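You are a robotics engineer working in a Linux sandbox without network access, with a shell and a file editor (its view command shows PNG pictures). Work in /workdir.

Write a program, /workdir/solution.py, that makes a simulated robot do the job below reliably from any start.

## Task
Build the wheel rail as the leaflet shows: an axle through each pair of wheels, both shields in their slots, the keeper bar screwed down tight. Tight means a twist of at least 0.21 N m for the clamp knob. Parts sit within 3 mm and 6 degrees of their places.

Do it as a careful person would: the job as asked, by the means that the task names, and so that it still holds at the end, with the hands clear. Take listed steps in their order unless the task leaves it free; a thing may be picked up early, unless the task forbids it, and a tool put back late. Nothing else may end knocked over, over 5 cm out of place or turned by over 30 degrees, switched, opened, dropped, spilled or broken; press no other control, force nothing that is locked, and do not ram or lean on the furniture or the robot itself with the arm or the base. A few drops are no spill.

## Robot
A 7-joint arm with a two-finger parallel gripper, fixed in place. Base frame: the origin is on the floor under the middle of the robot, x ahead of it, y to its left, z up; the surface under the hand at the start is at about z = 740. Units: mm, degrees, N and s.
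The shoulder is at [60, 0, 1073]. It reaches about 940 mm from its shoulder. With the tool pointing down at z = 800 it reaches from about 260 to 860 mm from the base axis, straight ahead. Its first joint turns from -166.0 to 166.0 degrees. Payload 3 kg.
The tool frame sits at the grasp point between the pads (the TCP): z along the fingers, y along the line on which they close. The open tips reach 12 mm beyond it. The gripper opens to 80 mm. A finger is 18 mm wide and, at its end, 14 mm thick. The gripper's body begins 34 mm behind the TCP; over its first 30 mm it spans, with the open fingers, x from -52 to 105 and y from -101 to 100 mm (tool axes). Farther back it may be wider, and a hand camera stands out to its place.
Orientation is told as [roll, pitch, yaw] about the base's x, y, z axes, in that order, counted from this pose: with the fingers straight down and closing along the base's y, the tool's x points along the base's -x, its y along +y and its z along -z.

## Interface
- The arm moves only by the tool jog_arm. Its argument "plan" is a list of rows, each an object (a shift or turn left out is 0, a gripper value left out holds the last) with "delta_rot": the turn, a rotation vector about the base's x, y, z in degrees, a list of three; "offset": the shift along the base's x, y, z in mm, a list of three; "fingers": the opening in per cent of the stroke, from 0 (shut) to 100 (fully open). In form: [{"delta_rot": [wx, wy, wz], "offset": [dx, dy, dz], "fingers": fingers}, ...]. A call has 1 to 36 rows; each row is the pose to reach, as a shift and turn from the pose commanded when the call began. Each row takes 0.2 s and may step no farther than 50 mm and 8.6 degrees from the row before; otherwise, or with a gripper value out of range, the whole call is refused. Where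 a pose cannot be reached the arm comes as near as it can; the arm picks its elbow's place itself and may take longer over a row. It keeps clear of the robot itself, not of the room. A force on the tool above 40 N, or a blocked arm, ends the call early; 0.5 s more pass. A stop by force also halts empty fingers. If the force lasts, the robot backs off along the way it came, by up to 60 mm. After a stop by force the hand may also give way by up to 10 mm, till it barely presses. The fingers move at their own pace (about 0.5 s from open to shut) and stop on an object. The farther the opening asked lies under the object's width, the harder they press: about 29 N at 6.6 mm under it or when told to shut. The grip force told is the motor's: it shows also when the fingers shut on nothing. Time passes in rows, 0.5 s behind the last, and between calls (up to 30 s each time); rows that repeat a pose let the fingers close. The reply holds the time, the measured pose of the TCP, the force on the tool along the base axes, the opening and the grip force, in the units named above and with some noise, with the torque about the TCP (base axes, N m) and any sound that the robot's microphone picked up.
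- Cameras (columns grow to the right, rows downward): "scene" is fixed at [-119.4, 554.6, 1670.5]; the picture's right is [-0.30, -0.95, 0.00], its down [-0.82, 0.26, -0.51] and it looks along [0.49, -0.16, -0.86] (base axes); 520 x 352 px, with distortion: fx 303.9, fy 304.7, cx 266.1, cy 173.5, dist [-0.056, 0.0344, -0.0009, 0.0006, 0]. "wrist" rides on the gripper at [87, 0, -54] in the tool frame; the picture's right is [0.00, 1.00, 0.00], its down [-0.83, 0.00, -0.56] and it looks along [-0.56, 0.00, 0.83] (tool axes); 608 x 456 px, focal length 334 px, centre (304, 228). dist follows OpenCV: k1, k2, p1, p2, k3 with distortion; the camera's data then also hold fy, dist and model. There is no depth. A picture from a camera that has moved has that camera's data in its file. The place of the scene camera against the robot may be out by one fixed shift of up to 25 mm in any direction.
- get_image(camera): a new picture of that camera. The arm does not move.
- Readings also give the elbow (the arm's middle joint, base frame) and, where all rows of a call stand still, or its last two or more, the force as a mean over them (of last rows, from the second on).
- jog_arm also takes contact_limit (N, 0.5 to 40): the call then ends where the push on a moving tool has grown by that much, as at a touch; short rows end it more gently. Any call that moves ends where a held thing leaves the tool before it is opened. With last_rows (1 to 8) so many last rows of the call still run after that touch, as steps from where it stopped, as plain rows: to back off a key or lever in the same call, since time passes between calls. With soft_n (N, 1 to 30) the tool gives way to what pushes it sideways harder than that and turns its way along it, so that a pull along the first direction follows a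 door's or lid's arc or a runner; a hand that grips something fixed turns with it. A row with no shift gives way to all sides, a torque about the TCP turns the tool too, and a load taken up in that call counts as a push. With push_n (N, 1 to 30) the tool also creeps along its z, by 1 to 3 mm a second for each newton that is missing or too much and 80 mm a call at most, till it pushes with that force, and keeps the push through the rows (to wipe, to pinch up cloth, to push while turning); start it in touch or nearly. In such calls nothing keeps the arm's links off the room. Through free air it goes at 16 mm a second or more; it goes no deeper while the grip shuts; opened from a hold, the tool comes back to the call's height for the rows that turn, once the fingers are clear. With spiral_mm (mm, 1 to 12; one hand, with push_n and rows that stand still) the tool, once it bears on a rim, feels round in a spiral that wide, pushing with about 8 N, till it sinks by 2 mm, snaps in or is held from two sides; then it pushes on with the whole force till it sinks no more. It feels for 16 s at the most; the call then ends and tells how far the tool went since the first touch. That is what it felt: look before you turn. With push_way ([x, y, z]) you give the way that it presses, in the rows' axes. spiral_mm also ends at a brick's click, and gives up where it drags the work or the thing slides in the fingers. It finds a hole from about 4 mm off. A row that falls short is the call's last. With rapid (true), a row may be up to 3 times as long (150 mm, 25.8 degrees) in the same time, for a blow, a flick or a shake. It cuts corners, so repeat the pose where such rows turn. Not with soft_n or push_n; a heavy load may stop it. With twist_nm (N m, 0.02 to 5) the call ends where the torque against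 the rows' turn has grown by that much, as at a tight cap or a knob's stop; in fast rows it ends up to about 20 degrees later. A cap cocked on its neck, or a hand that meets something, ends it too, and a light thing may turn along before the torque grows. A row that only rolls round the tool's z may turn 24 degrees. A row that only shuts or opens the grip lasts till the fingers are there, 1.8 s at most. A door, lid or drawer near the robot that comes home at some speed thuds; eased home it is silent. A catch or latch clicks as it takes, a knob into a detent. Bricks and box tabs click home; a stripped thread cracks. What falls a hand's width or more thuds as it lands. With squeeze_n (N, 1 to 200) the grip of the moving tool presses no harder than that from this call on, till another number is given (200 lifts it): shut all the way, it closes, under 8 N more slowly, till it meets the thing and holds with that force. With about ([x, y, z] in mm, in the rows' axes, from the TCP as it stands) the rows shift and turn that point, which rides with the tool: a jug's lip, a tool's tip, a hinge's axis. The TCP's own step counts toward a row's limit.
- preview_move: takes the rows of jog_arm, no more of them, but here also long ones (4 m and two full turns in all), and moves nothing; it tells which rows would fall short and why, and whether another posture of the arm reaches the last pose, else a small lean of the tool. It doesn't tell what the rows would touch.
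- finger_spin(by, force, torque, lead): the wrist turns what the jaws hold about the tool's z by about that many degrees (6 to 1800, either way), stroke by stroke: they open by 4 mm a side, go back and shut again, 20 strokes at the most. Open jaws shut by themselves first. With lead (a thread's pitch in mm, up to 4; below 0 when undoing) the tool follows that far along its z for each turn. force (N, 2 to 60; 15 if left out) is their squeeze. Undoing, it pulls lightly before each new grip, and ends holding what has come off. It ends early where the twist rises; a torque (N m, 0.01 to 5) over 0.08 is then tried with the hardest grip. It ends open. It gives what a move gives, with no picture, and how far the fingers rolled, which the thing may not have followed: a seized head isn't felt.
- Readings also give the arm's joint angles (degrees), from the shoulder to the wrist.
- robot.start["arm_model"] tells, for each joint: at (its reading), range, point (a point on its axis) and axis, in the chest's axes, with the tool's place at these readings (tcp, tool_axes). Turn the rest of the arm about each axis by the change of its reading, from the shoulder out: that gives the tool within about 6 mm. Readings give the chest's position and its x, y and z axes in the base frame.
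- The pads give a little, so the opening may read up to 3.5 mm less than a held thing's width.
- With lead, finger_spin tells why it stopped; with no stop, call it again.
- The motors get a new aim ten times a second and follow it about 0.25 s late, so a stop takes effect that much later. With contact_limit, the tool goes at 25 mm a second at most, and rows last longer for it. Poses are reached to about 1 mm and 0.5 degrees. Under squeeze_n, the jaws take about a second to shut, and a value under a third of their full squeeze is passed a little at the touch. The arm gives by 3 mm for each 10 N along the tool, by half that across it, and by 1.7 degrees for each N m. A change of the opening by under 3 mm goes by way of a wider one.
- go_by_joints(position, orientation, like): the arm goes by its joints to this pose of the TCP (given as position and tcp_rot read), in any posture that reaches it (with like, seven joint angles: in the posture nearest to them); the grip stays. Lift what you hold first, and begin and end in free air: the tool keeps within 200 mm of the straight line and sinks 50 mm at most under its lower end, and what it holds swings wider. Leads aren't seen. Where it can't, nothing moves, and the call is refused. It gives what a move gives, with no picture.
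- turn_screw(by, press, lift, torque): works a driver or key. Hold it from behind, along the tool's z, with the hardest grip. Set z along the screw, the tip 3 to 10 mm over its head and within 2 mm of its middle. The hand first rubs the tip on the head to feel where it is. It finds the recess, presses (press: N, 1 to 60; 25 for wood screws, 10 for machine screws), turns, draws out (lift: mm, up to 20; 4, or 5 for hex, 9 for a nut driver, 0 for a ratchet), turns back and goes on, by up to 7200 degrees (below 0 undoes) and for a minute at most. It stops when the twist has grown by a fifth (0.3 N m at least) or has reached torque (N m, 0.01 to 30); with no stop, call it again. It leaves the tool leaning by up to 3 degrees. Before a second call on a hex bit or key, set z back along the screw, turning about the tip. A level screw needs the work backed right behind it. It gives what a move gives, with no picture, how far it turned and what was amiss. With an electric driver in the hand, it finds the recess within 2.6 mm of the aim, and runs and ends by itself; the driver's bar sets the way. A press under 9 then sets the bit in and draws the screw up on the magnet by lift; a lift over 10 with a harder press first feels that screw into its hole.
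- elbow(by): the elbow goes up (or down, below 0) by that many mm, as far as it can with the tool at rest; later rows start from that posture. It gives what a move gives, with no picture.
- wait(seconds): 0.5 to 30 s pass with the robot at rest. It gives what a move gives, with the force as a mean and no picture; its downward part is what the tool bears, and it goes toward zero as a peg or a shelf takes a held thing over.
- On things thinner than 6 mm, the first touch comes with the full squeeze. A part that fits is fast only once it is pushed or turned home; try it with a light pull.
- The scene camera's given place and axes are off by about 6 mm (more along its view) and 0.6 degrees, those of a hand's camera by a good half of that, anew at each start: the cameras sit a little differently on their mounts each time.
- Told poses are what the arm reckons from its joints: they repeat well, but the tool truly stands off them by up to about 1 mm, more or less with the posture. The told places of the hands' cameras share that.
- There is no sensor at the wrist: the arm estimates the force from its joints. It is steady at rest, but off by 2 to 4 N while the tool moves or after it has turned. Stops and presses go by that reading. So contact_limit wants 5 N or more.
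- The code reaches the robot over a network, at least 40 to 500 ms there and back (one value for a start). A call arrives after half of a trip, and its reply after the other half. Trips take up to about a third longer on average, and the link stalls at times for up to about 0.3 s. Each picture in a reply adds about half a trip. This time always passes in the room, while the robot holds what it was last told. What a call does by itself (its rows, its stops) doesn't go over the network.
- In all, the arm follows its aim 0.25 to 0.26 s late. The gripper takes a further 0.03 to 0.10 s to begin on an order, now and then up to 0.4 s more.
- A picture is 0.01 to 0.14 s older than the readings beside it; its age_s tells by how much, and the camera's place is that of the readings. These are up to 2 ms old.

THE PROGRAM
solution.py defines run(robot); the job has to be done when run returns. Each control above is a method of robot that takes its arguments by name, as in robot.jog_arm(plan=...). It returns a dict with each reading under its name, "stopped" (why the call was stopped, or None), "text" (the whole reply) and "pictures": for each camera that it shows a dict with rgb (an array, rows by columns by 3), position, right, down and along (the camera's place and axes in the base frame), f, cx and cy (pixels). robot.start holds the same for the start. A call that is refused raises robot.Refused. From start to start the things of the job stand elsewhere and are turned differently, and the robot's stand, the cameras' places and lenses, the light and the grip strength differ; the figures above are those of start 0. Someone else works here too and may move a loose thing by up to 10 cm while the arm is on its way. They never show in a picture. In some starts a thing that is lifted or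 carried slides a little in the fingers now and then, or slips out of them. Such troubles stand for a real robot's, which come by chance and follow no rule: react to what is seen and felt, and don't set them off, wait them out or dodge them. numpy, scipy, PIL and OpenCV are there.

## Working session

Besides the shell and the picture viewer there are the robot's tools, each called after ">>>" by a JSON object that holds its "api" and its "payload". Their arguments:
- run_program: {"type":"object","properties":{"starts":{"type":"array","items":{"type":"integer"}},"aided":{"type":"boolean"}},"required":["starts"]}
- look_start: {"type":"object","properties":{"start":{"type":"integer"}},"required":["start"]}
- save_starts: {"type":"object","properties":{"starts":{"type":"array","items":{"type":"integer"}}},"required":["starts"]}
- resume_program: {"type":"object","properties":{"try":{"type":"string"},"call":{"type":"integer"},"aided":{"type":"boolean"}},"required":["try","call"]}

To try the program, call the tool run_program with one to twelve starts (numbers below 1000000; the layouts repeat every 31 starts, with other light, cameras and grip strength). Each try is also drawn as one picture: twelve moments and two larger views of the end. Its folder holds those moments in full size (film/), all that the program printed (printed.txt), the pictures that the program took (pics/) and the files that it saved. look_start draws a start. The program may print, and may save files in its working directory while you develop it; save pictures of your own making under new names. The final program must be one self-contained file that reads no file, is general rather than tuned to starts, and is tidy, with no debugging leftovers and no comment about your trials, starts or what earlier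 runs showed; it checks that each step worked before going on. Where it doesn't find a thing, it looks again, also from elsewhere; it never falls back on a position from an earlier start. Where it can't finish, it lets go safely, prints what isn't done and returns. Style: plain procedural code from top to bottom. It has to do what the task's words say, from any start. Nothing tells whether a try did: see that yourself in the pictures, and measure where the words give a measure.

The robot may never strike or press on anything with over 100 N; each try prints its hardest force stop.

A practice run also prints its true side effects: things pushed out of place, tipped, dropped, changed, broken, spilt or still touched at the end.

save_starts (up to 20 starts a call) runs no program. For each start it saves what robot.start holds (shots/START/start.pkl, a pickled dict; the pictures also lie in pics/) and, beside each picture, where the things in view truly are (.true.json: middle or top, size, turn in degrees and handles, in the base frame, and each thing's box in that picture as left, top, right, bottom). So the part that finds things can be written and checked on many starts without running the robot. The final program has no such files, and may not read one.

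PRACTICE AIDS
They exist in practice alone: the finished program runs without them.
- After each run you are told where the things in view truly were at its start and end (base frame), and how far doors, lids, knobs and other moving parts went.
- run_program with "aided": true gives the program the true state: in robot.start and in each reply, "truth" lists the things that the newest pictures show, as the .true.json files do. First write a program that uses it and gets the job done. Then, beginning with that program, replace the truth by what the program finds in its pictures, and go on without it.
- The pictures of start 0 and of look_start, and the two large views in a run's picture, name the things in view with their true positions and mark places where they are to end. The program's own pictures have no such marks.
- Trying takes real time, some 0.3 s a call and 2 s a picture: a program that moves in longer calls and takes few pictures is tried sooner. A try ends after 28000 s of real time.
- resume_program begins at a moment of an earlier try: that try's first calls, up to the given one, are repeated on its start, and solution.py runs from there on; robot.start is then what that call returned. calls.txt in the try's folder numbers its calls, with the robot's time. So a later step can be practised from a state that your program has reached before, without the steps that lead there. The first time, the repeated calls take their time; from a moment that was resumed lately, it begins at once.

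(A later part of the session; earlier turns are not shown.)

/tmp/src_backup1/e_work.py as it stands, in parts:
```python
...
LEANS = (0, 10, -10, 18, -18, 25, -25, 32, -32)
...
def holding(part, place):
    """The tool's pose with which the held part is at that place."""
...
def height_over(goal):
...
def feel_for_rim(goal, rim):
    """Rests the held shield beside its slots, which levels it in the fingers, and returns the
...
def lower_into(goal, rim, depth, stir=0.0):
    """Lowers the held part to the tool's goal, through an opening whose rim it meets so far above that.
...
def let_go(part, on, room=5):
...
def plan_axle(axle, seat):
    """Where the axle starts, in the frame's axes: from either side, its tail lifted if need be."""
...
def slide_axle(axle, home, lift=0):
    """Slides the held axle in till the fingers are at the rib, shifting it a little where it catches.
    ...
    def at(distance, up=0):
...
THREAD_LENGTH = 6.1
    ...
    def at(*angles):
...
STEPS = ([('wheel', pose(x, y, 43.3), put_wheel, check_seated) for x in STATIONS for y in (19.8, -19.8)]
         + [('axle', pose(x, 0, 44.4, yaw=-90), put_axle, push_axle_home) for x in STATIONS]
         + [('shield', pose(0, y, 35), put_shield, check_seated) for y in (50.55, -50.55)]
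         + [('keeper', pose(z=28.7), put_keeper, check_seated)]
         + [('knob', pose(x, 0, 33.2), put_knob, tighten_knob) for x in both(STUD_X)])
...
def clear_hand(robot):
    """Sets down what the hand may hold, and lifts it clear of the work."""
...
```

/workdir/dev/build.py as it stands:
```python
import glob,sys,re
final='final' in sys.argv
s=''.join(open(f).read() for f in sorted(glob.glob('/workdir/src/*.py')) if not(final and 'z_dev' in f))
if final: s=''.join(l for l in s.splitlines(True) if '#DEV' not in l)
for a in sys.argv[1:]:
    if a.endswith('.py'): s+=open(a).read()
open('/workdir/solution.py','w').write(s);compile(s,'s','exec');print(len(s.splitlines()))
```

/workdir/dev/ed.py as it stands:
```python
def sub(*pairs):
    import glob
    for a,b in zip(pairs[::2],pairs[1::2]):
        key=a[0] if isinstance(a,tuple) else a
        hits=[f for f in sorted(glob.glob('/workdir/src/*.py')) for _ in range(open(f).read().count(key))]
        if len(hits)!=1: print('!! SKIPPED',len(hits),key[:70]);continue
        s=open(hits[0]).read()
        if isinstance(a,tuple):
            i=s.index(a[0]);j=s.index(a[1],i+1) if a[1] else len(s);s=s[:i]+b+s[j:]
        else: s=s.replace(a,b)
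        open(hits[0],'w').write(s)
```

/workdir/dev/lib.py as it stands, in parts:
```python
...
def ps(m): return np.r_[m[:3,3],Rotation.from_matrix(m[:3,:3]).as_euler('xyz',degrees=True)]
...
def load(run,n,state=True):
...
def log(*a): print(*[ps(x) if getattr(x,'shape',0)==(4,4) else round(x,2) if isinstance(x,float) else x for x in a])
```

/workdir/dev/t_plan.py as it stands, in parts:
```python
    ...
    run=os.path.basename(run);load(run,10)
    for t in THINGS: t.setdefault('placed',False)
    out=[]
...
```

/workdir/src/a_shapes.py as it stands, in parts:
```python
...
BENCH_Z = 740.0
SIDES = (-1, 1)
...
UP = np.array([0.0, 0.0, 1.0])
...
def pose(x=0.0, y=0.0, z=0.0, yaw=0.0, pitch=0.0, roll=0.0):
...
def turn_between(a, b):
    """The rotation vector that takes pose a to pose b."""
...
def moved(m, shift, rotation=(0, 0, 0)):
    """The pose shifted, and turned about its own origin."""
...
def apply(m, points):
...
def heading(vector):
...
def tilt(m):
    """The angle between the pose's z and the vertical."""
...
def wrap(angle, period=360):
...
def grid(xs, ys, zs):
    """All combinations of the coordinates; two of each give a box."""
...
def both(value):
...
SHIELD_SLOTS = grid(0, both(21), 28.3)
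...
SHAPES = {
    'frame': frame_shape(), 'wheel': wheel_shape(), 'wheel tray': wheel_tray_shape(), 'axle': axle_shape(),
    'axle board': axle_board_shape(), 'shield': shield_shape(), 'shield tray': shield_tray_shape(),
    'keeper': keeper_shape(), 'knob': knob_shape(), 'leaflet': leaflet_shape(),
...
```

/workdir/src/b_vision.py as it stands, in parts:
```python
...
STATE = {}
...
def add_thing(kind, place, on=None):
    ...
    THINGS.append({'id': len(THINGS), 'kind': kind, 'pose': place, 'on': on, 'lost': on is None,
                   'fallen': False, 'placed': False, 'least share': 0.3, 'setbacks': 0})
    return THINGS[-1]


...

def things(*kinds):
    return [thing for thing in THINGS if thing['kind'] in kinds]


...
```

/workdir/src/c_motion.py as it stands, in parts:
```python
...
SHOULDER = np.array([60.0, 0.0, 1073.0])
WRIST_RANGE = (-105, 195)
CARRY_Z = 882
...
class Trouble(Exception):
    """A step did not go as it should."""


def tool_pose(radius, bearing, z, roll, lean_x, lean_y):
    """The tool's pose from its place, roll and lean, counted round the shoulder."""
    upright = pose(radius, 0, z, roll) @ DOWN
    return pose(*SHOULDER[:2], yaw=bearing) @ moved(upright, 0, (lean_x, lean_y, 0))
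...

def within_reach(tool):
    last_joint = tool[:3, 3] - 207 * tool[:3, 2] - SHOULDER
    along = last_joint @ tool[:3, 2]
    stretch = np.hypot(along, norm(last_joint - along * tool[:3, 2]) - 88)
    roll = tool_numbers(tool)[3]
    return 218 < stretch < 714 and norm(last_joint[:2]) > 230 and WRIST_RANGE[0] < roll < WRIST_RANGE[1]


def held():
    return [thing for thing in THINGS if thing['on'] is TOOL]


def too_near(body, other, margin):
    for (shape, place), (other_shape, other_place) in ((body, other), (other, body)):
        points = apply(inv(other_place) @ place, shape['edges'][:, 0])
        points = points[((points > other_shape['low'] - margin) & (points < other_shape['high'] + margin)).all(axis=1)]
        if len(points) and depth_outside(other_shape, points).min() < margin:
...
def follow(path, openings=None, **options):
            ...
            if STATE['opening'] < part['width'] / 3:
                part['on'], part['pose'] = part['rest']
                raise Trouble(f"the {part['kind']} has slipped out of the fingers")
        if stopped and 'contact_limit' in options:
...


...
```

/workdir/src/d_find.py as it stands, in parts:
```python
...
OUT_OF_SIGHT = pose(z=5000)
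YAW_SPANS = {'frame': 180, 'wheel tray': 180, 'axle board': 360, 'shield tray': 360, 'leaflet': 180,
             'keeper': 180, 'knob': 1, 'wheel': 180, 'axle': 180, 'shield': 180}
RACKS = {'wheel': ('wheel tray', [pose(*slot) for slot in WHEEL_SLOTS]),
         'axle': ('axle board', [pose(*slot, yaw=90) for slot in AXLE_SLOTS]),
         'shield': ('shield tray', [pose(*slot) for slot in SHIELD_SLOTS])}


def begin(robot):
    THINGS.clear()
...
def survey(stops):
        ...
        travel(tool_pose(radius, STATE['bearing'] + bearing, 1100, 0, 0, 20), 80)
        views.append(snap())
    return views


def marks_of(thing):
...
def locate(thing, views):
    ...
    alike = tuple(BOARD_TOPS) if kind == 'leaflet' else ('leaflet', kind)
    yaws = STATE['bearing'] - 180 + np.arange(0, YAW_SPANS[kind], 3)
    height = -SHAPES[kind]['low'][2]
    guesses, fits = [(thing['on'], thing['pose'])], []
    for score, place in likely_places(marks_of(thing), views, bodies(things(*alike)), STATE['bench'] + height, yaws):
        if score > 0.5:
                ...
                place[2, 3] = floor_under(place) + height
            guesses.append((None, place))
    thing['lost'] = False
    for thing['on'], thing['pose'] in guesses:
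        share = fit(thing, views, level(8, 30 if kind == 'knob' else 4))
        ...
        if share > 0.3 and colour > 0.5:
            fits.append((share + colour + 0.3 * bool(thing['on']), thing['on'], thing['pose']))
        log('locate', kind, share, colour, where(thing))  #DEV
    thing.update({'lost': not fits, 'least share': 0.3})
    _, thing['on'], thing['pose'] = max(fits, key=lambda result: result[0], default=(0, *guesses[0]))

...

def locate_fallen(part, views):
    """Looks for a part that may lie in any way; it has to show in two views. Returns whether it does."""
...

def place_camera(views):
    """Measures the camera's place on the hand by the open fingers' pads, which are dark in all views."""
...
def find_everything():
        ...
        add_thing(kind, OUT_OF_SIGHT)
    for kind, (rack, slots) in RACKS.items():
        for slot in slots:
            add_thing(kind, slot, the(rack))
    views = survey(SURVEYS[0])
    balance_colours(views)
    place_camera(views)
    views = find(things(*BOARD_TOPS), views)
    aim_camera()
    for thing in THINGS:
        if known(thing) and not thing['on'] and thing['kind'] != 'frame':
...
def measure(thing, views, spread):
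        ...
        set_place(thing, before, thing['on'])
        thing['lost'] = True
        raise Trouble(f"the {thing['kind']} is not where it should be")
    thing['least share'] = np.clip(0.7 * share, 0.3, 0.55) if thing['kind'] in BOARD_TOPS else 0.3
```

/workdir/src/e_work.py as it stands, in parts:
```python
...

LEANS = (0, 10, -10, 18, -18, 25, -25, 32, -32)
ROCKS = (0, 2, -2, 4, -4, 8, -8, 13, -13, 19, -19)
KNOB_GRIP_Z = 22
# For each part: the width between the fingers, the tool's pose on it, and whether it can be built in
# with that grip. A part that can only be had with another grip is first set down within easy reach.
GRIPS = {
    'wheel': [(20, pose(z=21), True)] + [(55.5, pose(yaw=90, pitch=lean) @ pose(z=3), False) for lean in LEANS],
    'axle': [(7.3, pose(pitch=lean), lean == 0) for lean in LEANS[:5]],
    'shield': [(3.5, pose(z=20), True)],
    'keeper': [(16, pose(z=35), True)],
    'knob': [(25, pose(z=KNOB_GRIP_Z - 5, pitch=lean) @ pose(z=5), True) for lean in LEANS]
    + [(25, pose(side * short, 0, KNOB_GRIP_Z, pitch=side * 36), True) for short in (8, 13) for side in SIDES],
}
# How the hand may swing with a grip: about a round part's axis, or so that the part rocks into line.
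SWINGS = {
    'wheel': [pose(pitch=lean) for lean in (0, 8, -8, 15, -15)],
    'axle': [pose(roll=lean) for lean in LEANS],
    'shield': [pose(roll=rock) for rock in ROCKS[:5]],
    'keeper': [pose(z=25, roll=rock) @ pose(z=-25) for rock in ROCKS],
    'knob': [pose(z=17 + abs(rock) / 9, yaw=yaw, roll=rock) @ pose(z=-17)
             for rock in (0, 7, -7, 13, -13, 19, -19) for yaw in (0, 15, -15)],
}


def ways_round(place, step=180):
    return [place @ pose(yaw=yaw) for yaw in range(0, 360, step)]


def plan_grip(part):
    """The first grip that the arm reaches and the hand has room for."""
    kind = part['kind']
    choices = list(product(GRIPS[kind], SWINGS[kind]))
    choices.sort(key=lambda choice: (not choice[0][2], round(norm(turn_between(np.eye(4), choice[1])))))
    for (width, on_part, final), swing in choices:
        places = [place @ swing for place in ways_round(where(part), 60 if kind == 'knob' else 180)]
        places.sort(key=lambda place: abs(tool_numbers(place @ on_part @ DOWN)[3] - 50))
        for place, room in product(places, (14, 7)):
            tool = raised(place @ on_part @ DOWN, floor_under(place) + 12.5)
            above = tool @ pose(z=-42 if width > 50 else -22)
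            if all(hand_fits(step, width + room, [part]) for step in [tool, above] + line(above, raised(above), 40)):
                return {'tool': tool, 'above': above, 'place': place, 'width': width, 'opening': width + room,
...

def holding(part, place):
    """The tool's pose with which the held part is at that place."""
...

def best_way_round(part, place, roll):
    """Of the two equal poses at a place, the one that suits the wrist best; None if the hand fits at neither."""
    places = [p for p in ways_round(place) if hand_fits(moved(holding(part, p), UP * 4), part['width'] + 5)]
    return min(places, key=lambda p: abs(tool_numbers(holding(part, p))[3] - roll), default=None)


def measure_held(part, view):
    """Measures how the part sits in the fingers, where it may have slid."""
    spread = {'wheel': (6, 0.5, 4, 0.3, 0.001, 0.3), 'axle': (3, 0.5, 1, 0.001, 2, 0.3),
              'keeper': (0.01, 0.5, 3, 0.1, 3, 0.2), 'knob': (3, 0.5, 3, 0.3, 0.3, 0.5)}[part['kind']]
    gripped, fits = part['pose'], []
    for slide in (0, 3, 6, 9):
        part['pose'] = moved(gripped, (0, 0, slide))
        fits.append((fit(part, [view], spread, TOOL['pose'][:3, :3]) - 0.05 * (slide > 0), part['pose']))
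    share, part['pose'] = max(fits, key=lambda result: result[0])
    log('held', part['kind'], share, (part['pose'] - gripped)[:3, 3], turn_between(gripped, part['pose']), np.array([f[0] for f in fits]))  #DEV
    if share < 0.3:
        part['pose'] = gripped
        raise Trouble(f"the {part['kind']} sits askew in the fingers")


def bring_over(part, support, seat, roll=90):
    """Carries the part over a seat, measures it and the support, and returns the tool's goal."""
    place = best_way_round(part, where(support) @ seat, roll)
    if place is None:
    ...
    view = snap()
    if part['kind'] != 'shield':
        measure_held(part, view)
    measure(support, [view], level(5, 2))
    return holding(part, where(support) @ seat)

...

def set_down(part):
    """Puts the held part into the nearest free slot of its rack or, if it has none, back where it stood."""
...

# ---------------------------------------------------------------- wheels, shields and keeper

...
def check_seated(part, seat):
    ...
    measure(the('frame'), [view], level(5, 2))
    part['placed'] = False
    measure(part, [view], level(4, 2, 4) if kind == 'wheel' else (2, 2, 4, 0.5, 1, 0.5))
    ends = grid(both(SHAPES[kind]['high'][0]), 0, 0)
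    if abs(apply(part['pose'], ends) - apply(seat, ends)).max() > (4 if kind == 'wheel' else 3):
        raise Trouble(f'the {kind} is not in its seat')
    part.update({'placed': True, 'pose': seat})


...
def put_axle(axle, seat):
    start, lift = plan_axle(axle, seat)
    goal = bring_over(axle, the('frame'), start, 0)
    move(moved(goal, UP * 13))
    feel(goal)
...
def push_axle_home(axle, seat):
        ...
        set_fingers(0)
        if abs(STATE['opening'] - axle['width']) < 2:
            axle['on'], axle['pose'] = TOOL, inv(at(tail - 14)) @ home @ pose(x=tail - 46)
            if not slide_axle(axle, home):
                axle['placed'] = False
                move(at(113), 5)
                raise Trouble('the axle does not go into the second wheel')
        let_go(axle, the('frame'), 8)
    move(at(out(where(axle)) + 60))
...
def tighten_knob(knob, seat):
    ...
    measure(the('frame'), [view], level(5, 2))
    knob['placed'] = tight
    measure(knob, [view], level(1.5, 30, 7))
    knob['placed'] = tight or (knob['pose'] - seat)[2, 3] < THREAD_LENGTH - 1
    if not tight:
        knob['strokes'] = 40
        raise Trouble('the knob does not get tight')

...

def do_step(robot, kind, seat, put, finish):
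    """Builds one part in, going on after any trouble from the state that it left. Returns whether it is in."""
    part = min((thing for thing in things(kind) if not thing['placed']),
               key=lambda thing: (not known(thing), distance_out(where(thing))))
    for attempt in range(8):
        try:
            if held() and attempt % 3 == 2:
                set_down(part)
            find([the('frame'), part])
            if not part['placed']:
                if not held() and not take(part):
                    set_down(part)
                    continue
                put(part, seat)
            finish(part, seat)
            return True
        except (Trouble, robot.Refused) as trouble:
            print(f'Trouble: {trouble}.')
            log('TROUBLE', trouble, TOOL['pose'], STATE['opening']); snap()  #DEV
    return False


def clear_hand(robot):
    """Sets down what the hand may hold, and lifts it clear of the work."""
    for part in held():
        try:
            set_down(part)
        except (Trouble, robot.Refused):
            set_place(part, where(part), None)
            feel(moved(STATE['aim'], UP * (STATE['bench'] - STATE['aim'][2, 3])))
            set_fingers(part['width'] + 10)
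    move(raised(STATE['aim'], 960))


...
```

View /workdir/view/a.png

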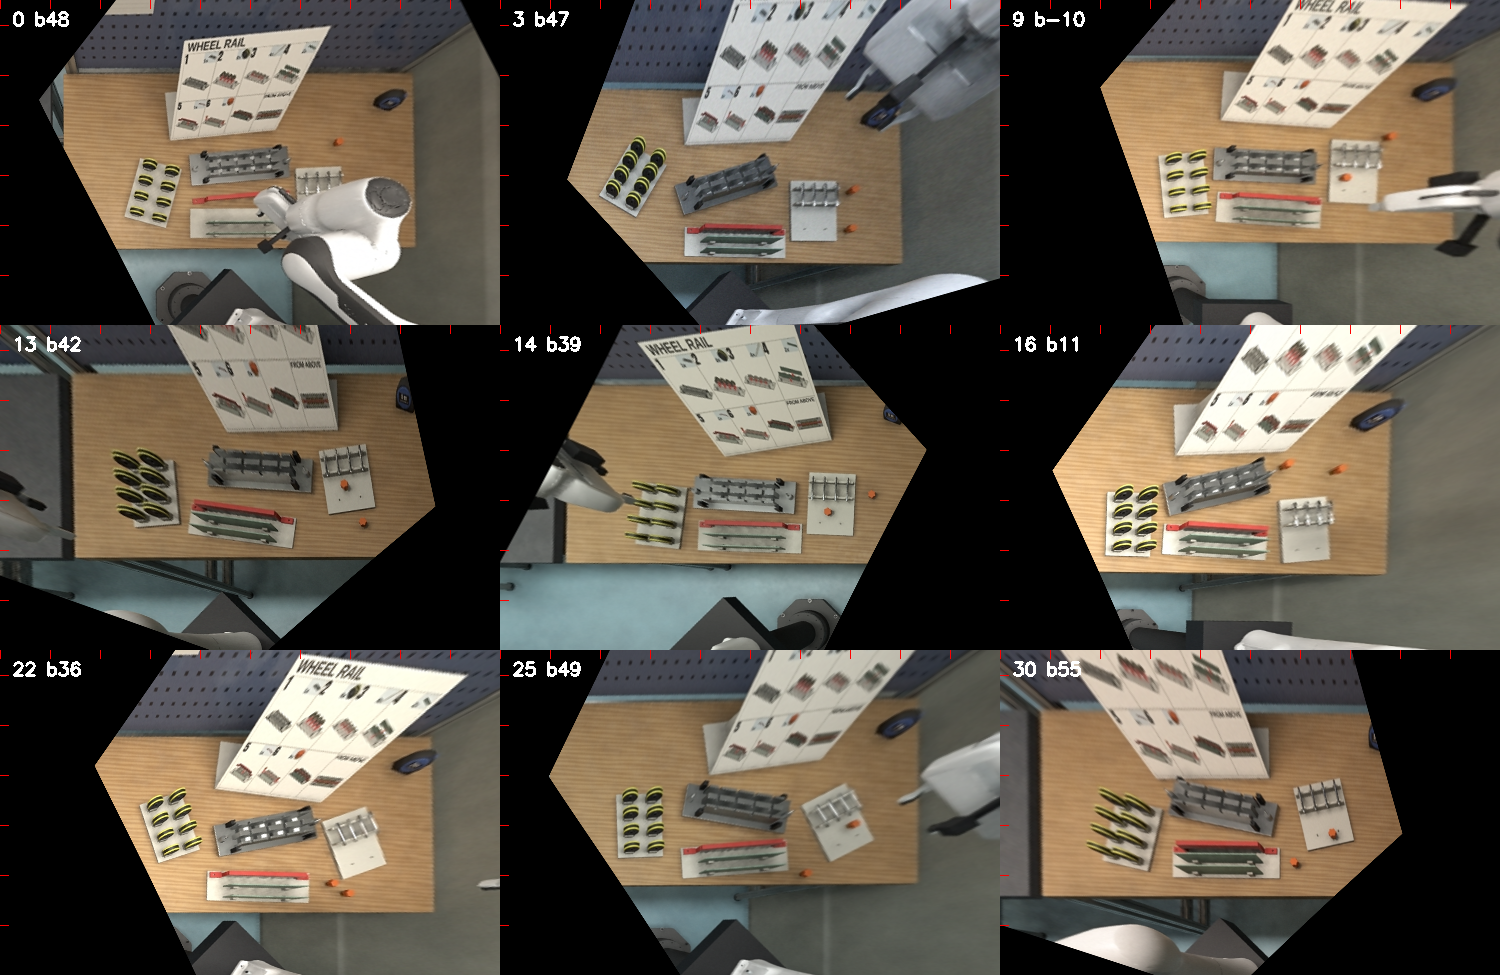

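```bash
cd /workdir; cat > /tmp/a.py <<'E'
exec(open('dev/lib.py').read())
for run in sorted(glob.glob('runs/016_*')+glob.glob('runs/020_*')):
    run=os.path.basename(run)
    try: load(run,10)
    except Exception as e: continue
    print(run,ps(inv(where(the('shield tray')))@where(the('keeper'))).round(1))
E
python /tmp/a.py; grep -h "held axle" runs/019_*/log.txt | head -30
```

```text
016_start1 [-0.2 65.3  5.4 -0.   0.   0. ]
016_start13 [ 0.1 64.6  7.3 -0.   0.   0.1]
016_start15 [-0.4 65.3  6.6  0.  -0.  -0.2]
016_start20 [-33.6  74.1   6.4  -0.   -0.   -4.5]
016_start27 [-29.6 -80.8   1.4  -0.    0.   -2.7]
016_start28 [-0.  65.6  6.2  0.   0.  -0.1]
016_start3 [ 0.2 65.2  6.4  0.  -0.  -0.1]
016_start4 [ 0.2 65.3  6.3 -0.   0.  -0. ]
016_start5 [ 0.1 65.2  6.8 -0.   0.  -0. ]
016_start6 [-12.1  85.7   2.7  -0.   -0.   -5.5]
016_start7 [-0.  65.2  7.3 -0.   0.   0. ]
016_start8 [-0.  65.2  5.7  0.  -0.   0.1]
020_start10 [ 0.2 64.7  5.5  0.  -0.  -0.1]
020_start11 [ 0.2 65.1  6.5  0.   0.   0. ]
020_start14 [-0.1 65.   6.  -0.   0.   0.1]
020_start17 [-0.1 65.3  7.8  0.   0.   0.1]
020_start18 [ 0.1 65.1  6.7  0.   0.  -0. ]
020_start2 [ 0.  65.7  6.7  0.  -0.  -0. ]
020_start21 [  1.1 133.5   2.2  -0.    0.   -0.4]
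020_start9 [ 0.3 65.2  6.7 -0.   0.  -0.1]
265 held axle 0.56 [-1.09 -0.02 -0.36] [0.00 -0.58 -0.01] [0.56 0.29 0.36 0.26]
306 held axle 0.55 [-1.04 -0.03 -0.21] [-0.00 -0.72 0.01] [0.55 0.39 0.36 0.25]
345 held axle 0.52 [-0.96 0.11 -0.25] [0.00 -0.33 0.02] [0.52 0.46 0.43 0.35]
385 held axle 0.73 [-0.39 0.12 -0.21] [-0.00 -0.36 0.01] [0.73 0.41 0.51 0.35]
245 held axle 0.55 [-1.38 -0.09 -0.30] [0.00 0.39 0.01] [0.55 0.44 0.25 0.20]
281 held axle 0.66 [-0.45 -0.12 -0.26] [-0.00 0.46 -0.04] [0.66 0.56 0.23 0.21]
318 held axle 0.60 [0.11 -0.20 -0.22] [-0.00 0.36 -0.06] [0.60 0.45 0.29 0.21]
353 held axle 0.47 [3.42 0.37 9.61] [0.00 -0.69 0.07] [0.27 0.32 0.24 0.47]
372 held axle 0.54 [1.02 -0.19 2.91] [0.00 -0.17 -0.04] [0.48 0.54 0.35 0.24]
409 held axle 0.50 [0.78 -0.41 8.75] [-0.00 -0.77 -0.04] [0.46 0.44 0.33 0.50]
427 held axle 0.51 [0.54 -0.17 -0.16] [0.00 0.46 -0.07] [0.51 0.44 0.35 0.23]
206 held axle 0.83 [-0.78 0.10 -0.39] [0.00 -0.09 -0.03] [0.83 0.65 0.34 0.33]
237 held axle 0.82 [-1.00 0.09 -0.39] [0.00 -0.18 -0.01] [0.82 0.62 0.30 0.32]
267 held axle 0.83 [-1.08 0.08 -0.33] [-0.00 0.11 -0.04] [0.83 0.48 0.35 0.37]
298 held axle 0.80 [-0.03 0.04 -0.31] [-0.00 -0.42 -0.06] [0.80 0.68 0.44 0.35]
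234 held axle 0.63 [-1.45 -0.06 -0.39] [-0.00 -0.25 0.05] [0.63 0.46 0.37 0.31]
269 held axle 0.71 [-0.64 -0.07 -0.32] [0.00 -0.42 -0.05] [0.71 0.44 0.28 0.29]
305 held axle 0.64 [-1.52 -0.09 -0.19] [-0.00 -0.56 -0.03] [0.64 0.52 0.30 0.23]
340 held axle 0.73 [-2.62 0.01 -0.20] [-0.00 0.39 -0.03] [0.73 0.47 0.32 0.29]
210 held axle 0.64 [-1.32 -0.04 -0.34] [-0.00 0.20 -0.01] [0.64 0.46 0.40 0.37]
241 held axle 0.78 [-0.70 -0.06 -0.21] [-0.00 -0.21 -0.02] [0.78 0.46 0.37 0.49]
272 held axle 0.71 [-0.00 0.04 -0.29] [0.00 -0.48 0.01] [0.71 0.48 0.65 0.44]
302 held axle 0.84 [0.22 -0.00 -0.19] [0.00 -0.37 -0.05] [0.84 0.42 0.52 0.42]
224 held axle 0.67 [-0.59 0.03 -0.35] [-0.00 -0.27 0.03] [0.67 0.51 0.39 0.34]
256 held axle 0.78 [-0.65 0.02 -0.37] [-0.00 -0.42 0.02] [0.78 0.40 0.48 0.32]
219 held axle 0.79 [-1.40 -0.03 0.04] [-0.00 0.01 -0.01] [0.79 0.72 0.51 0.43]
253 held axle 0.82 [-1.80 -0.03 -0.22] [0.00 0.61 -0.02] [0.82 0.74 0.56 0.18]
287 held axle 0.77 [-0.74 -0.06 -0.17] [-0.00 0.19 -0.02] [0.77 0.49 0.35 0.24]
321 held axle 0.80 [-0.76 -0.06 -0.11] [-0.00 0.02 -0.04] [0.80 0.66 0.40 0.12]
```

```bash
cd /workdir; cat > /tmp/e.py <<'E'
exec(open('dev/ed.py').read())
sub(
"""'fallen': False, 'placed': False, 'least share': 0.3, 'setbacks': 0})""","""'fallen': False, 'placed': False, 'least share': 0.3})""",
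"def things(*kinds):",'''def lose(thing):
    """Notes that the thing is not where it was; a part may then lie in any way."""
    thing.update({'lost': True, 'fallen': thing['kind'] in RACKS, 'placed': False})


def things(*kinds):''',
("def within_reach(tool):","def held():"),
'''def within_reach(tool):
    """Whether the arm's length and its last two joints allow the pose, with the elbow up."""
    axis = tool[:3, 2]
    last_joint = tool[:3, 3] - 207 * axis - SHOULDER
    across = last_joint - last_joint @ axis * axis
    wrist = last_joint - 88 * across / norm(across)
    stretch, out = norm(wrist), norm(wrist[:2])
    if not (218 < stretch < 714 and norm(last_joint[:2]) > 230):
        return False
    at_wrist = np.degrees(np.arccos((FOREARM ** 2 + stretch ** 2 - UPPER_ARM ** 2) / (2 * FOREARM * stretch)))
    forearm = pose(yaw=heading(wrist), pitch=at_wrist + 12 - heading((out, wrist[2])))[:3, 0]
    bend = heading((forearm @ axis, forearm @ across / norm(across)))
    return bend > -25 and WRIST_RANGE[0] < tool_numbers(tool)[3] < WRIST_RANGE[1]


''',
"WRIST_RANGE = (-105, 195)","UPPER_ARM, FOREARM = 326.6, 392.8\nWRIST_RANGE = (-105, 195)",
'''    """A step did not go as it should."""
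''','''    """A step did not go as it should."""


class Blocked(Trouble):
    """A part cannot be had for now."""
''',
"""                part['on'], part['pose'] = part['rest']
""","""                set_place(part, where(part), None)
                lose(part)
""",
"""         'shield': ('shield tray', [pose(*slot) for slot in SHIELD_SLOTS])}
""","""         'shield': ('shield tray', [pose(*slot) for slot in SHIELD_SLOTS]),
         'keeper': ('shield tray', [pose(0, 65, 5.2)]),
         'knob': ('shield tray', [pose(x, 55, 5.2) for x in (-140, 0, 140)])}
""",
("YAW_SPANS = {","RACKS = {"),"""YAW_SPANS = {'axle board': 360, 'shield tray': 360, 'knob': 1}
""",
"np.arange(0, YAW_SPANS[kind], 3)","np.arange(0, YAW_SPANS.get(kind, 180), 3)",
"""        views.append(snap())
    return views
""","""        views.append(snap())
        views[-1]['fingers'] += bodies(held())
    return views
""",
("def locate_fallen(part, views):","def place_camera"),
'''def sits_in(part, seat, play=3.0):
    """Whether the part's ends and top are within the play of where the seat would have them."""
    size = SHAPES[part['kind']]['high'] * [part['kind'] != 'knob', 0, 1]
    points = grid(both(size[0]), 0, (0, size[2]))
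    return any((abs(apply(inv(way) @ where(part), points) - points) < play).all() for way in ways_round(seat))


def locate_fallen(part, views, seats):
    """Looks for a part that may lie in any way, or in one of the seats. Returns whether two views show it."""
    kind, last = part['kind'], where(part)
    part['lost'] = True
    guesses = [place for score, place in likely_poses(kind, views) if score > 0.45]
    if kind == 'knob':
        middles = [pose(*apply(place, (0, 0, 14))) for place in guesses[:1]]
        guesses += [middle @ pose(roll=roll) @ pose(z=-14) for middle in middles for roll in (0, 180)]
        guesses = [place @ pose(yaw=yaw) for place in guesses for yaw in (0, 20, 40)]
    guesses += [pose(*place[:2, 3], floor_under(place) - SHAPES[kind]['low'][2], heading(place[:3, 0]))
                for place in guesses[:2]]
    part.update({'lost': False, 'on': None})
    fits = []
    for part['pose'] in guesses + seats + [last]:
        for spread in (any_way(kind, 5), (20, 0.1, 0.1, 0.01, 0.01, 0.01), any_way(kind, 2)):
            share = fit(part, views, spread, part['pose'][:3, :3])
        part['pose'] = righted(kind, part['pose'])
        score = share * np.sqrt(colour_share(part, views))
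        shown = sorted(len(visible_edges(part, view)[0]) for view in views)[-2]
        seated = any(sits_in(part, seat, PLAY[kind]) for seat in seats)
        if score > 0.45 and shown > 15 and (seated or can_rest(part)):
            fits.append((score, part['pose']))
        log('fallen', kind, share, colour_share(part, views), shown, seated or can_rest(part), part['pose'])  #DEV
    part.update({'pose': max(fits, key=lambda result: result[0], default=(0, last))[1], 'lost': not fits})
    return known(part)


def seek(part, seats):
    """Looks for a part that has fallen or been moved: round its last place, then all over the bench.
    Returns the views that show it."""
    kind, views, tried = part['kind'], [], []
    rack = the(RACKS[kind][0])
    for stops in ((), ()) + SURVEYS:
        lose(part)
        views += survey(stops)
        for score, place in likely_poses(kind, views, 10) if views else [(1, where(part))]:
            if score > 0.4 and distance_out(place) < 920 and all(norm((place - p)[:2, 3]) > 60 for p in tried):
                tried.append(place)
                close = look_around(place)
                views += close
                for board in filter(known, things(*BOARD_TOPS)):
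                    if sum(len(visible_edges(board, view)[0]) for view in close) > 500:
                        measure(board, close, level(5, 2))
                slots = [where(rack) @ slot for slot in free_slots(part)]
                if locate_fallen(part, close, seats + slots) and norm((where(part) - place)[:2, 3]) > 60:
                    close += look_around(where(part))
                    locate_fallen(part, close, seats + slots)
                if known(part):
                    for slot in slots:
                        if sits_in(part, slot, (12, 3, 3)):
                            set_place(part, slot @ pose(x=(inv(slot) @ where(part))[0, 3]), rack)
                            part['fallen'] = False
                    log('sought', kind, part['fallen'], where(part))  #DEV
                    return close
    raise Blocked(f'the {kind} is nowhere to be seen')


def find(needed, views=()):
    """Finds lost things that stand upright, looking from more and more places till the needed ones are known."""
    views, standing = list(views), [thing for thing in THINGS if not thing['on'] and not thing['fallen']]
    for stops in SURVEYS[bool(views):] + ((),):
        for thing in standing:
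            if thing['lost'] and views:
                locate(thing, views)
        missing = [thing['kind'] for thing in needed if not known(thing)]
        if not missing:
            return views
        for thing in standing:
            thing['lost'] |= not views
        views += survey(stops)
    raise Trouble(f'the {missing[0]} is nowhere to be seen')


def bare_spots(views):
    """Places with nothing but the bench's wood round them, those at a handy distance first."""
    wood = plan_map(views, [uncovered(view, []) for view in views], 'wood', BENCH_Z)
    cells = 10 * np.argwhere(cv2.erode(np.uint8(wood > 0.45), np.ones((19, 19)))[::10, ::10])
    spots = [pose(CELL_XS[i], CELL_YS[j]) for i, j in cells]
    return sorted(spots, key=lambda spot: abs(distance_out(spot) - 600))[:40]


''',
"""    guesses, fits = [(thing['on'], thing['pose'])], []
""","""    guesses, fits = [thing['pose']], []
""",
"guesses.append((None, place))","guesses.append(place)",
"    for thing['on'], thing['pose'] in guesses:","    for thing['pose'] in guesses:",
"fits.append((share + colour + 0.3 * bool(thing['on']), thing['on'], thing['pose']))","fits.append((share + colour, thing['pose']))",
"    _, thing['on'], thing['pose'] = max(fits, key=lambda result: result[0], default=(0, *guesses[0]))","    thing['pose'] = max(fits, key=lambda result: result[0], default=(0, guesses[0]))[1]",
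"""    for kind, (rack, slots) in RACKS.items():
        for slot in slots:
            add_thing(kind, slot, the(rack))
""","""    for kind in ('wheel', 'axle', 'shield'):
        for slot in RACKS[kind][1]:
            add_thing(kind, slot, the(RACKS[kind][0]))
""",
"""    views = find(things(*BOARD_TOPS), views)
""","""    views = find(things(*BOARD_TOPS), views)
    STATE['bare spots'] = bare_spots(views)
""",
"""        thing['lost'] = True
        raise Trouble(f"the {thing['kind']} is not where it should be")
    thing['least share'] = np.clip(0.7 * share, 0.3, 0.55)""","""        lose(thing)
        raise Trouble(f"the {thing['kind']} is not where it should be")
    thing['least share'] = np.clip(0.62 * share, 0.3, 0.45)""",
"def begin(robot):","""# How far a part may be from its seat, along the seat's axes, and yet be in it or on its way in.
PLAY = {'wheel': (4, 5, 4), 'axle': (60, 3, 3), 'shield': (3, 3, 3), 'keeper': (3, 3, 3), 'knob': (3, 3, 8)}


def begin(robot):""",
("LEANS = (0, 10","def holding(part"),
'''LEANS = (0, 10, -10, 18, -18, 25, -25, 32, -32)
STEEP_LEANS = (-40, 55)
ROCKS = (0, 2, -2, 4, -4, 8, -8, 13, -13, 19, -19)
KNOB_GRIP_Z = 22
# For each part: the width between the fingers, the tool's pose on it, and how unwelcome that grip is.
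# With a grip marked RELAY the part cannot be built in; it is first set down within easy reach.
RELAY = 1000
GRIPS = {
    'wheel': [(20, pose(z=21), 0)]
    + [(55.5, pose(yaw=90, pitch=lean) @ pose(z=3), RELAY + abs(lean)) for lean in LEANS + STEEP_LEANS],
    'axle': [(7.3, pose(x, pitch=lean), (RELAY + abs(x)) * bool(x or lean))
             for lean in LEANS[:5] for x in (0, 14, -14)],
    'shield': [(3.5, pose(z=20), 0), (3.5, pose(z=27), 100)],
    'keeper': [(16, pose(z=35), 0), (16, pose(z=42), 200)],
    'knob': [(25, pose(z=KNOB_GRIP_Z - 5, pitch=lean) @ pose(z=5), 0) for lean in LEANS]
    + [(25, pose(side * short, 0, KNOB_GRIP_Z, pitch=side * 36), short) for short in (8, 13) for side in SIDES]
    + [(25, pose(z=KNOB_GRIP_Z - 5, pitch=55) @ pose(z=5), RELAY)],
}
# How the hand may swing with a grip, and how unwelcome that is: about a round part's axis, or so that
# the part rocks into line.
SWINGS = {
    'wheel': [(pose(pitch=spin), 0) for spin in (8, -8, *range(0, 360, 15))],
    'axle': [(pose(roll=lean), 0) for lean in LEANS],
    'shield': [(pose(roll=rock), 10 * abs(rock)) for rock in ROCKS[:5]],
    'keeper': [(pose(z=25, roll=rock) @ pose(z=-25), 10 * abs(rock)) for rock in ROCKS],
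    'knob': [(pose(z=17 + abs(rock) / 9, yaw=yaw, roll=rock) @ pose(z=-17), 10 * np.hypot(yaw, rock))
             for rock in (0, 7, -7, 13, -13, 19, -19) for yaw in (0, 15, -15)],
}


def ways_round(place, step=180):
    return [place @ pose(yaw=yaw) for yaw in range(0, 360, step)]


def lean_of(tool):
    return tilt(tool @ DOWN)


def plan_grip(part):
    """The handiest grip that the arm reaches and the hand has room for."""
    kind, choices = part['kind'], []
    ways = ways_round(where(part), 60 if kind == 'knob' else 180)
    for (width, on_part, dislike), (swing, effort), way in product(GRIPS[kind], SWINGS[kind], ways):
        tool = way @ swing @ on_part @ DOWN
        if lean_of(tool) < 53:
            roll = wrap(heading(-tool[:3, 0]) - heading(tool[:3, 3] - SHOULDER) - 50)
            choices.append((dislike + effort + lean_of(tool) + abs(roll) / 50, width, tool, way @ swing))
    floor = floor_under(where(part))
    for cost, width, tool, place in sorted(choices, key=lambda choice: choice[0]):
        for room in (14, 7) if within_reach(tool) else ():
            lift = max(0, floor + 0.8 - lowest_point(finger_bodies(tool, width + room)))
            low = moved(tool, UP * lift)
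            above = low @ pose(z=-42 if width > 50 else -22)
            if lift < 10 and all(hand_fits(step, width + room, [part])
                                 for step in [low, above] + line(above, raised(above), 40)):
                return {'tool': low, 'above': above, 'place': place, 'width': width, 'opening': width + room,
                        'final': cost < RELAY and not (kind == 'axle' and part['fallen'])}
    raise Blocked(f'the hand cannot get at the {kind}')


def measure_lying(part, views):
    """Measures a part that is to be taken, and first the rack that it lies in."""
    spread = {'knob': (8, 8, 8, 1, 1, 30), 'keeper': (8, 8, 6, 2, 2, 1.5)}.get(part['kind'], level(4, 2, 0.3))
    if part['on']:
        measure(part['on'], views, level(6, 2))
    elif len(views) == 1:
        spread = level(8, spread[5], 6 * (part['kind'] == 'keeper') + 0.01)
    measure(part, views, any_way(part['kind'], 4) if part['fallen'] else spread)


def take(part, views):
    """Measures the part and grips it. Returns whether the grip will do to build it in."""
    kind = part['kind']
    if kind in ('shield', 'keeper', 'knob'):
        views = views + [look_down_on(part)]
        measure_lying(part, views)
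    grip = plan_grip(part)
    travel(raised(grip['above']), 80 if kind == 'axle' else grip['opening'])
    measure_lying(part, views + [snap()])
    grip = plan_grip(part)
    if norm(turn_between(STATE['aim'], grip['above'])) > 7:
        travel(raised(grip['above']))
    path = line(STATE['aim'], grip['above'], 30) + [grip['above']]
    follow(path, [grip['opening']] * len(path))
    if not feel(grip['tool'], 9) and height_over(grip['tool']) > 2:
        move(grip['above'])
        lose(part)
        raise Trouble(f'the fingers met something on the way to the {kind}')
    off = apply(inv(TOOL['pose']), grip['tool'][:3, 3])
    set_fingers(0)
    log('gripped', kind, STATE['opening'], off, tool_numbers(grip['tool']), grip['final'])  #DEV
    if abs(STATE['opening'] - grip['width']) > 2:
        set_fingers(grip['opening'])
        lose(part)
        raise Trouble(f'the fingers did not get the {kind}')
    part.update({'on': TOOL, 'pose': pose(off[0], 0, off[2]) @ inv(grip['tool']) @ grip['place'],
                 'width': STATE['opening'], 'fallen': False})
    if kind == 'axle':
        fit(part, [snap()], (6, 0.3, 0.3, 0.001, 0.3, 0.3), TOOL['pose'][:3, :3])
        log('axle at', part['pose'])  #DEV
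    move(moved(STATE['aim'], UP * 20), 10)
    return grip['final']


''',
("def best_way_round(part","def bring_over"),
'''def best_way_round(part, place, roll):
    """Of the two equal poses at a place, the one that suits the wrist best; None if there is no room."""
    if not all_clear([(SHAPES[part['kind']], place)], [thing for thing in THINGS if not thing['fallen']], 0):
        return None
    places = [p for p in ways_round(place) if hand_fits(moved(holding(part, p), UP * 4), part['width'] + 5)]
    return min(places, key=lambda p: abs(tool_numbers(holding(part, p))[3] - roll), default=None)


def measure_held(part, view):
    """Measures how the part sits in the fingers, where it may have slid."""
    spread = {'wheel': (6, 0.5, 4, 0.3, 8 if part['width'] > 50 else 0.001, 0.3), 'knob': (3, 0.5, 3, 0.3, 0.3, 0.5),
              'axle': (0.1, 0.5, 1.5, 0.001, 2, 0.3), 'keeper': (0.01, 0.5, 3, 0.1, 3, 0.2)}[part['kind']]
    gripped, fits = part['pose'], []
    for slide in (0, 3, 6, 9, 12):
        part['pose'] = moved(gripped, -slide * TOOL['pose'][2, :3])
        fits.append((fit(part, [view], spread, TOOL['pose'][:3, :3]) - 0.05 * (slide > 0), part['pose']))
    share, part['pose'] = max(fits, key=lambda result: result[0])
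    log('held', part['kind'], share, (part['pose'] - gripped)[:3, 3], turn_between(gripped, part['pose']), np.array([f[0] for f in fits]))  #DEV
    if share < 0.3:
        part['pose'] = gripped
    return share >= 0.3


''',
"def bring_over(part, support, seat, roll=90):","def bring_over(part, support, seat, roll=90):",
"""    if part['kind'] != 'shield':
        measure_held(part, view)
    measure(support, [view], level(5, 2))
""","""    if part['kind'] != 'shield' and not measure_held(part, view) and support is the('frame'):
        raise Trouble(f"the {part['kind']} sits askew in the fingers")
    measure(support, [view], level(5, 2))
""",
("def set_down(part):","# ---------------------------------------------------------------- wheels, shields"),
'''def set_in_rack(part):
    """Puts the held part into the nearest free slot of its rack. Returns whether one took it."""
    kind, roll = part['kind'], tool_numbers(TOOL['pose'])[3]
    rack = the(RACKS[kind][0])
    for slot in free_slots(part):
        place = best_way_round(part, where(rack) @ slot, roll)
        if place is not None and lean_of(holding(part, place)) < 38:
            goal = bring_over(part, rack, slot, roll)
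            rim = feel_for_rim(goal, 16) if kind == 'shield' else 9 if kind == 'wheel' else 5
            if lower_into(goal, rim, {'wheel': 6, 'shield': 12}.get(kind, 2), 1.8 * (kind == 'shield')):
                let_go(part, rack, 10)
                part['pose'] = slot
                return True
    return False


def set_on_bench(part):
    """Stands the held part on a bare spot of the bench. Returns whether there was one."""
    shape, roll = SHAPES[part['kind']], tool_numbers(TOOL['pose'])[3]
    for spot, yaw in product(STATE['bare spots'], range(0, 180, 20)):
        place = spot @ pose(z=STATE['bench'] - shape['low'][2], yaw=yaw)
        if all_clear([(shape, place)], [part], 30) and best_way_round(part, place, roll) is not None:
            place = best_way_round(part, place, roll)
            travel(raised(holding(part, place)))
            measure_held(part, snap())
            move(moved(holding(part, place), UP * 15))
            feel(moved(holding(part, place), -UP * 4))
            let_go(part, None, 10)
            lose(part)
            return True
    return False


def set_down(part):
    if not (set_in_rack(part) or part['kind'] != 'shield' and set_on_bench(part)):
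        raise Trouble(f"there is no place to set the {part['kind']} down")


''',
"""    ends = grid(both(SHAPES[kind]['high'][0]), 0, 0)
    if abs(apply(part['pose'], ends) - apply(seat, ends)).max() > (4 if kind == 'wheel' else 3):
        raise Trouble(f'the {kind} is not in its seat')
    part.update({'placed': True, 'pose': seat})
""","""    if not sits_in(part, where(the('frame')) @ seat, PLAY[kind]):
        lose(part)
        raise Trouble(f'the {kind} is not in its seat')
    part['pose'] = seat
""",
"""    part['placed'] = False
    measure(part, [view], level(4, 2, 4)""","""    measure(part, [view], level(4, 2, 4)""",
"""    start, lift = plan_axle(axle, seat)
    goal = bring_over(axle, the('frame'), start, 0)
""","""    gripped, (start, lift) = axle['pose'], plan_axle(axle, seat)
    goal = bring_over(axle, the('frame'), start, 0)
    if not sits_in(axle, TOOL['pose'] @ gripped, 2):
        raise Trouble('the axle has slid in the fingers')
""",
"""        if abs(STATE['opening'] - axle['width']) < 2:
            axle['on'], axle['pose'] = TOOL, inv(at(tail - 14)) @ home @ pose(x=tail - 46)
            if not slide_axle(axle, home):
                axle['placed'] = False
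                move(at(113), 5)
                raise Trouble('the axle does not go into the second wheel')
""","""        if abs(STATE['opening'] - axle['width']) > 2:
            lose(axle)
            raise Trouble("the fingers did not get the axle's tail")
        axle['on'], axle['pose'] = TOOL, inv(at(tail - 14)) @ home @ pose(x=tail - 46)
        if not slide_axle(axle, home):
            axle['placed'] = False
            move(at(113), 5)
            raise Trouble('the axle does not go into the second wheel')
""",
"""    knob['placed'] = tight
    measure(knob, [view], level(1.5, 30, 7))
    knob['placed'] = tight or (knob['pose'] - seat)[2, 3] < THREAD_LENGTH - 1
    if not tight:
        knob['strokes'] = 40
""","""    measure(knob, [view], level(1.5, 30, 7))
    if not tight:
        knob.update({'strokes': 40, 'placed': (knob['pose'] - seat)[2, 3] < THREAD_LENGTH - 1})
""",
("def do_step(robot","def clear_hand"),
'''def do_step(robot, kind, seat, put, finish):
    """Builds one part in, going on after any trouble from the state that it left. Returns whether it is in."""
    frame, rack = the('frame'), the(RACKS[kind][0])
    parts = sorted((thing for thing in things(kind) if not thing['placed']),
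                   key=lambda thing: (not known(thing), distance_out(where(thing))))
    for attempt in range(12):
        part = parts[0]
        try:
            find([frame, rack])
            if held() and (kind == 'axle' or attempt % 2 == 0):
                set_down(part)
            views = seek(part, [where(frame) @ seat]) if part['lost'] or part['fallen'] else []
            if views and sits_in(part, where(frame) @ seat, PLAY[kind]):
                set_place(part, where(part), frame)
                part.update({'placed': True, 'fallen': False})
            if not part['placed']:
                if not held() and not take(part, views):
                    set_down(part)
                    continue
                put(part, seat)
            finish(part, seat)
            return True
        except (Trouble, robot.Refused) as trouble:
            print(f'Trouble: {trouble}.')
            log('TROUBLE', trouble, TOOL['pose'], STATE['opening']); snap()  #DEV
            if isinstance(trouble, Blocked):
                parts.remove(part)
                if not parts:
                    break
    return False


''',
"'placed': False, 'least share': 0.3})","'placed': False, 'least share': 0.3, 'strokes': 0})",
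)
E
python /tmp/e.py; python dev/build.py; sed -i "s/t.setdefault('placed',False)/t.setdefault('placed',False);t.setdefault('fallen',False)/" dev/t_plan.py; python dev/t_plan.py runs/016_* runs/020_*
```

```text
1611
016_start1 
016_start13 axle r814 roll39 lean(-7,-6) s713  0.0s | axle r843 roll43 lean(4,-19) s704 RELAY 0.0s
016_start15 wheel r828 roll49 lean(11,-9) s713  0.0s
016_start20 wheel r816 roll64 lean(13,-6) s711  0.0s | wheel r841 roll-18 lean(-5,-17) s707 RELAY 0.0s | wheel r873 roll-27 lean(2,-28) s713 RELAY 0.0s
016_start27 wheel r818 roll59 lean(12,-7) s710  0.0s | keeper r292 roll71 lean(1,3) s233  0.0s
016_start28 
016_start3 wheel r797 roll21 lean(2,-7) s688  0.0s | wheel r822 roll25 lean(3,-7) s713  0.0s | shield r298 roll75 lean(0,1) s230  0.0s
016_start4 wheel r804 roll64 lean(7,-3) s708  0.0s | wheel r839 roll59 lean(38,-22) s706  0.0s
016_start5 knob r844 roll-8 lean(-2,-17) s711  0.0s
016_start6 knob r819 roll44 lean(12,-12) s700  0.0s
016_start7 wheel r810 roll49 lean(6,-5) s708  0.0s
016_start8 
020_start10 shield r298 roll90 lean(0,2) s230  0.0s
020_start11 
020_start14 knob r794 roll41 lean(6,-7) s690  0.0s
020_start17 
020_start18 
020_start2 
020_start21 wheel r817 roll35 lean(4,-6) s710  0.0s
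020_start9 knob r874 roll185 lean(10,-34) s711  0.1s
```

```bash
cd /workdir; grep -h "left the tool" runs/01[69]_*/log.txt | cut -c1-330 | head; cat > dev/inject.py <<'E'

FAST = 1
_real_step = do_step
class _Dropper:
    def __init__(s, robot): s.r = robot; s.armed = None
    def __getattr__(s, n): return getattr(s.r, n)
    def jog_arm(s, plan, **o):
        if s.armed is not None and held() and len(plan) > 5 and not o:
            k = min(s.armed, len(plan) - 3); s.armed = None; w = held()[0]['width']
            rows = [dict(r, fingers=0 if i <= k else (w + 6) / .8) for i, r in enumerate(plan[:k + 3])]
            s.r.jog_arm(plan=rows); s.r.wait(seconds=0.5)
            rep = s.r.jog_arm(plan=[{'fingers': 0}] * 2)
            log('INJECTED', k)
            return dict(rep, stopped='left the tool')
        return s.r.jog_arm(plan=plan, **o)
def run(robot):
    robot = _Dropper(robot)
    begin(robot); find_everything()
    rng = np.random.default_rng(int(STATE['reply']['position'][0] * 10) + SEED)
    for i in WHICH:
        robot.armed = int(rng.choice(ROWS)) if i in DROP else None
        ok = do_step(robot, *STEPS[i])
        log('==== DONE' if ok else '==== FAILED', i, STEPS[i][0])
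        if not ok: print('FAILED', i); clear_hand(robot)
    clear_hand(robot)
E
echo "SEED=0;WHICH=range(6);DROP=range(6);ROWS=(0,1,1,2,2,3,4,6,9)" > /tmp/cfg.py; python dev/build.py dev/inject.py /tmp/cfg.py
```

```text
68     . 14  [207.3 573.3 881.8] [-161.5 41.1 -0.20] [-0.20 -0.06 4.42] [1.7, -0.6, -0.8] -0.14 0.00 29.20 [39, 28, 37, 117, -25, 42, -48] ['stopped in row 10: the held thing left the tool; the commanded pose is now the measured one']
126     . 14  [317.6 624.9 882.0] [-198.9 169.3 0.00] [-0.20 -0.08 15.1] [4.1, -1.6, 0.9] -0.20 0.00 16.50 [47, 37, 23, 96, -18, 49, -71] ['stopped in row 7: the held thing left the tool; the commanded pose is now the measured one']
287     . 15  [672.7 185.0 883.3] [227.1 -200.7 1.30] [0.30 -0.39 5.52] [-0.7, 3.4, 0.6] 0.04 0.00 16.00 [14, 28, 2, 107, -1, 43, -32] ['stopped in row 7: the held thing left the tool; the commanded pose is now the measured one']
1637
```

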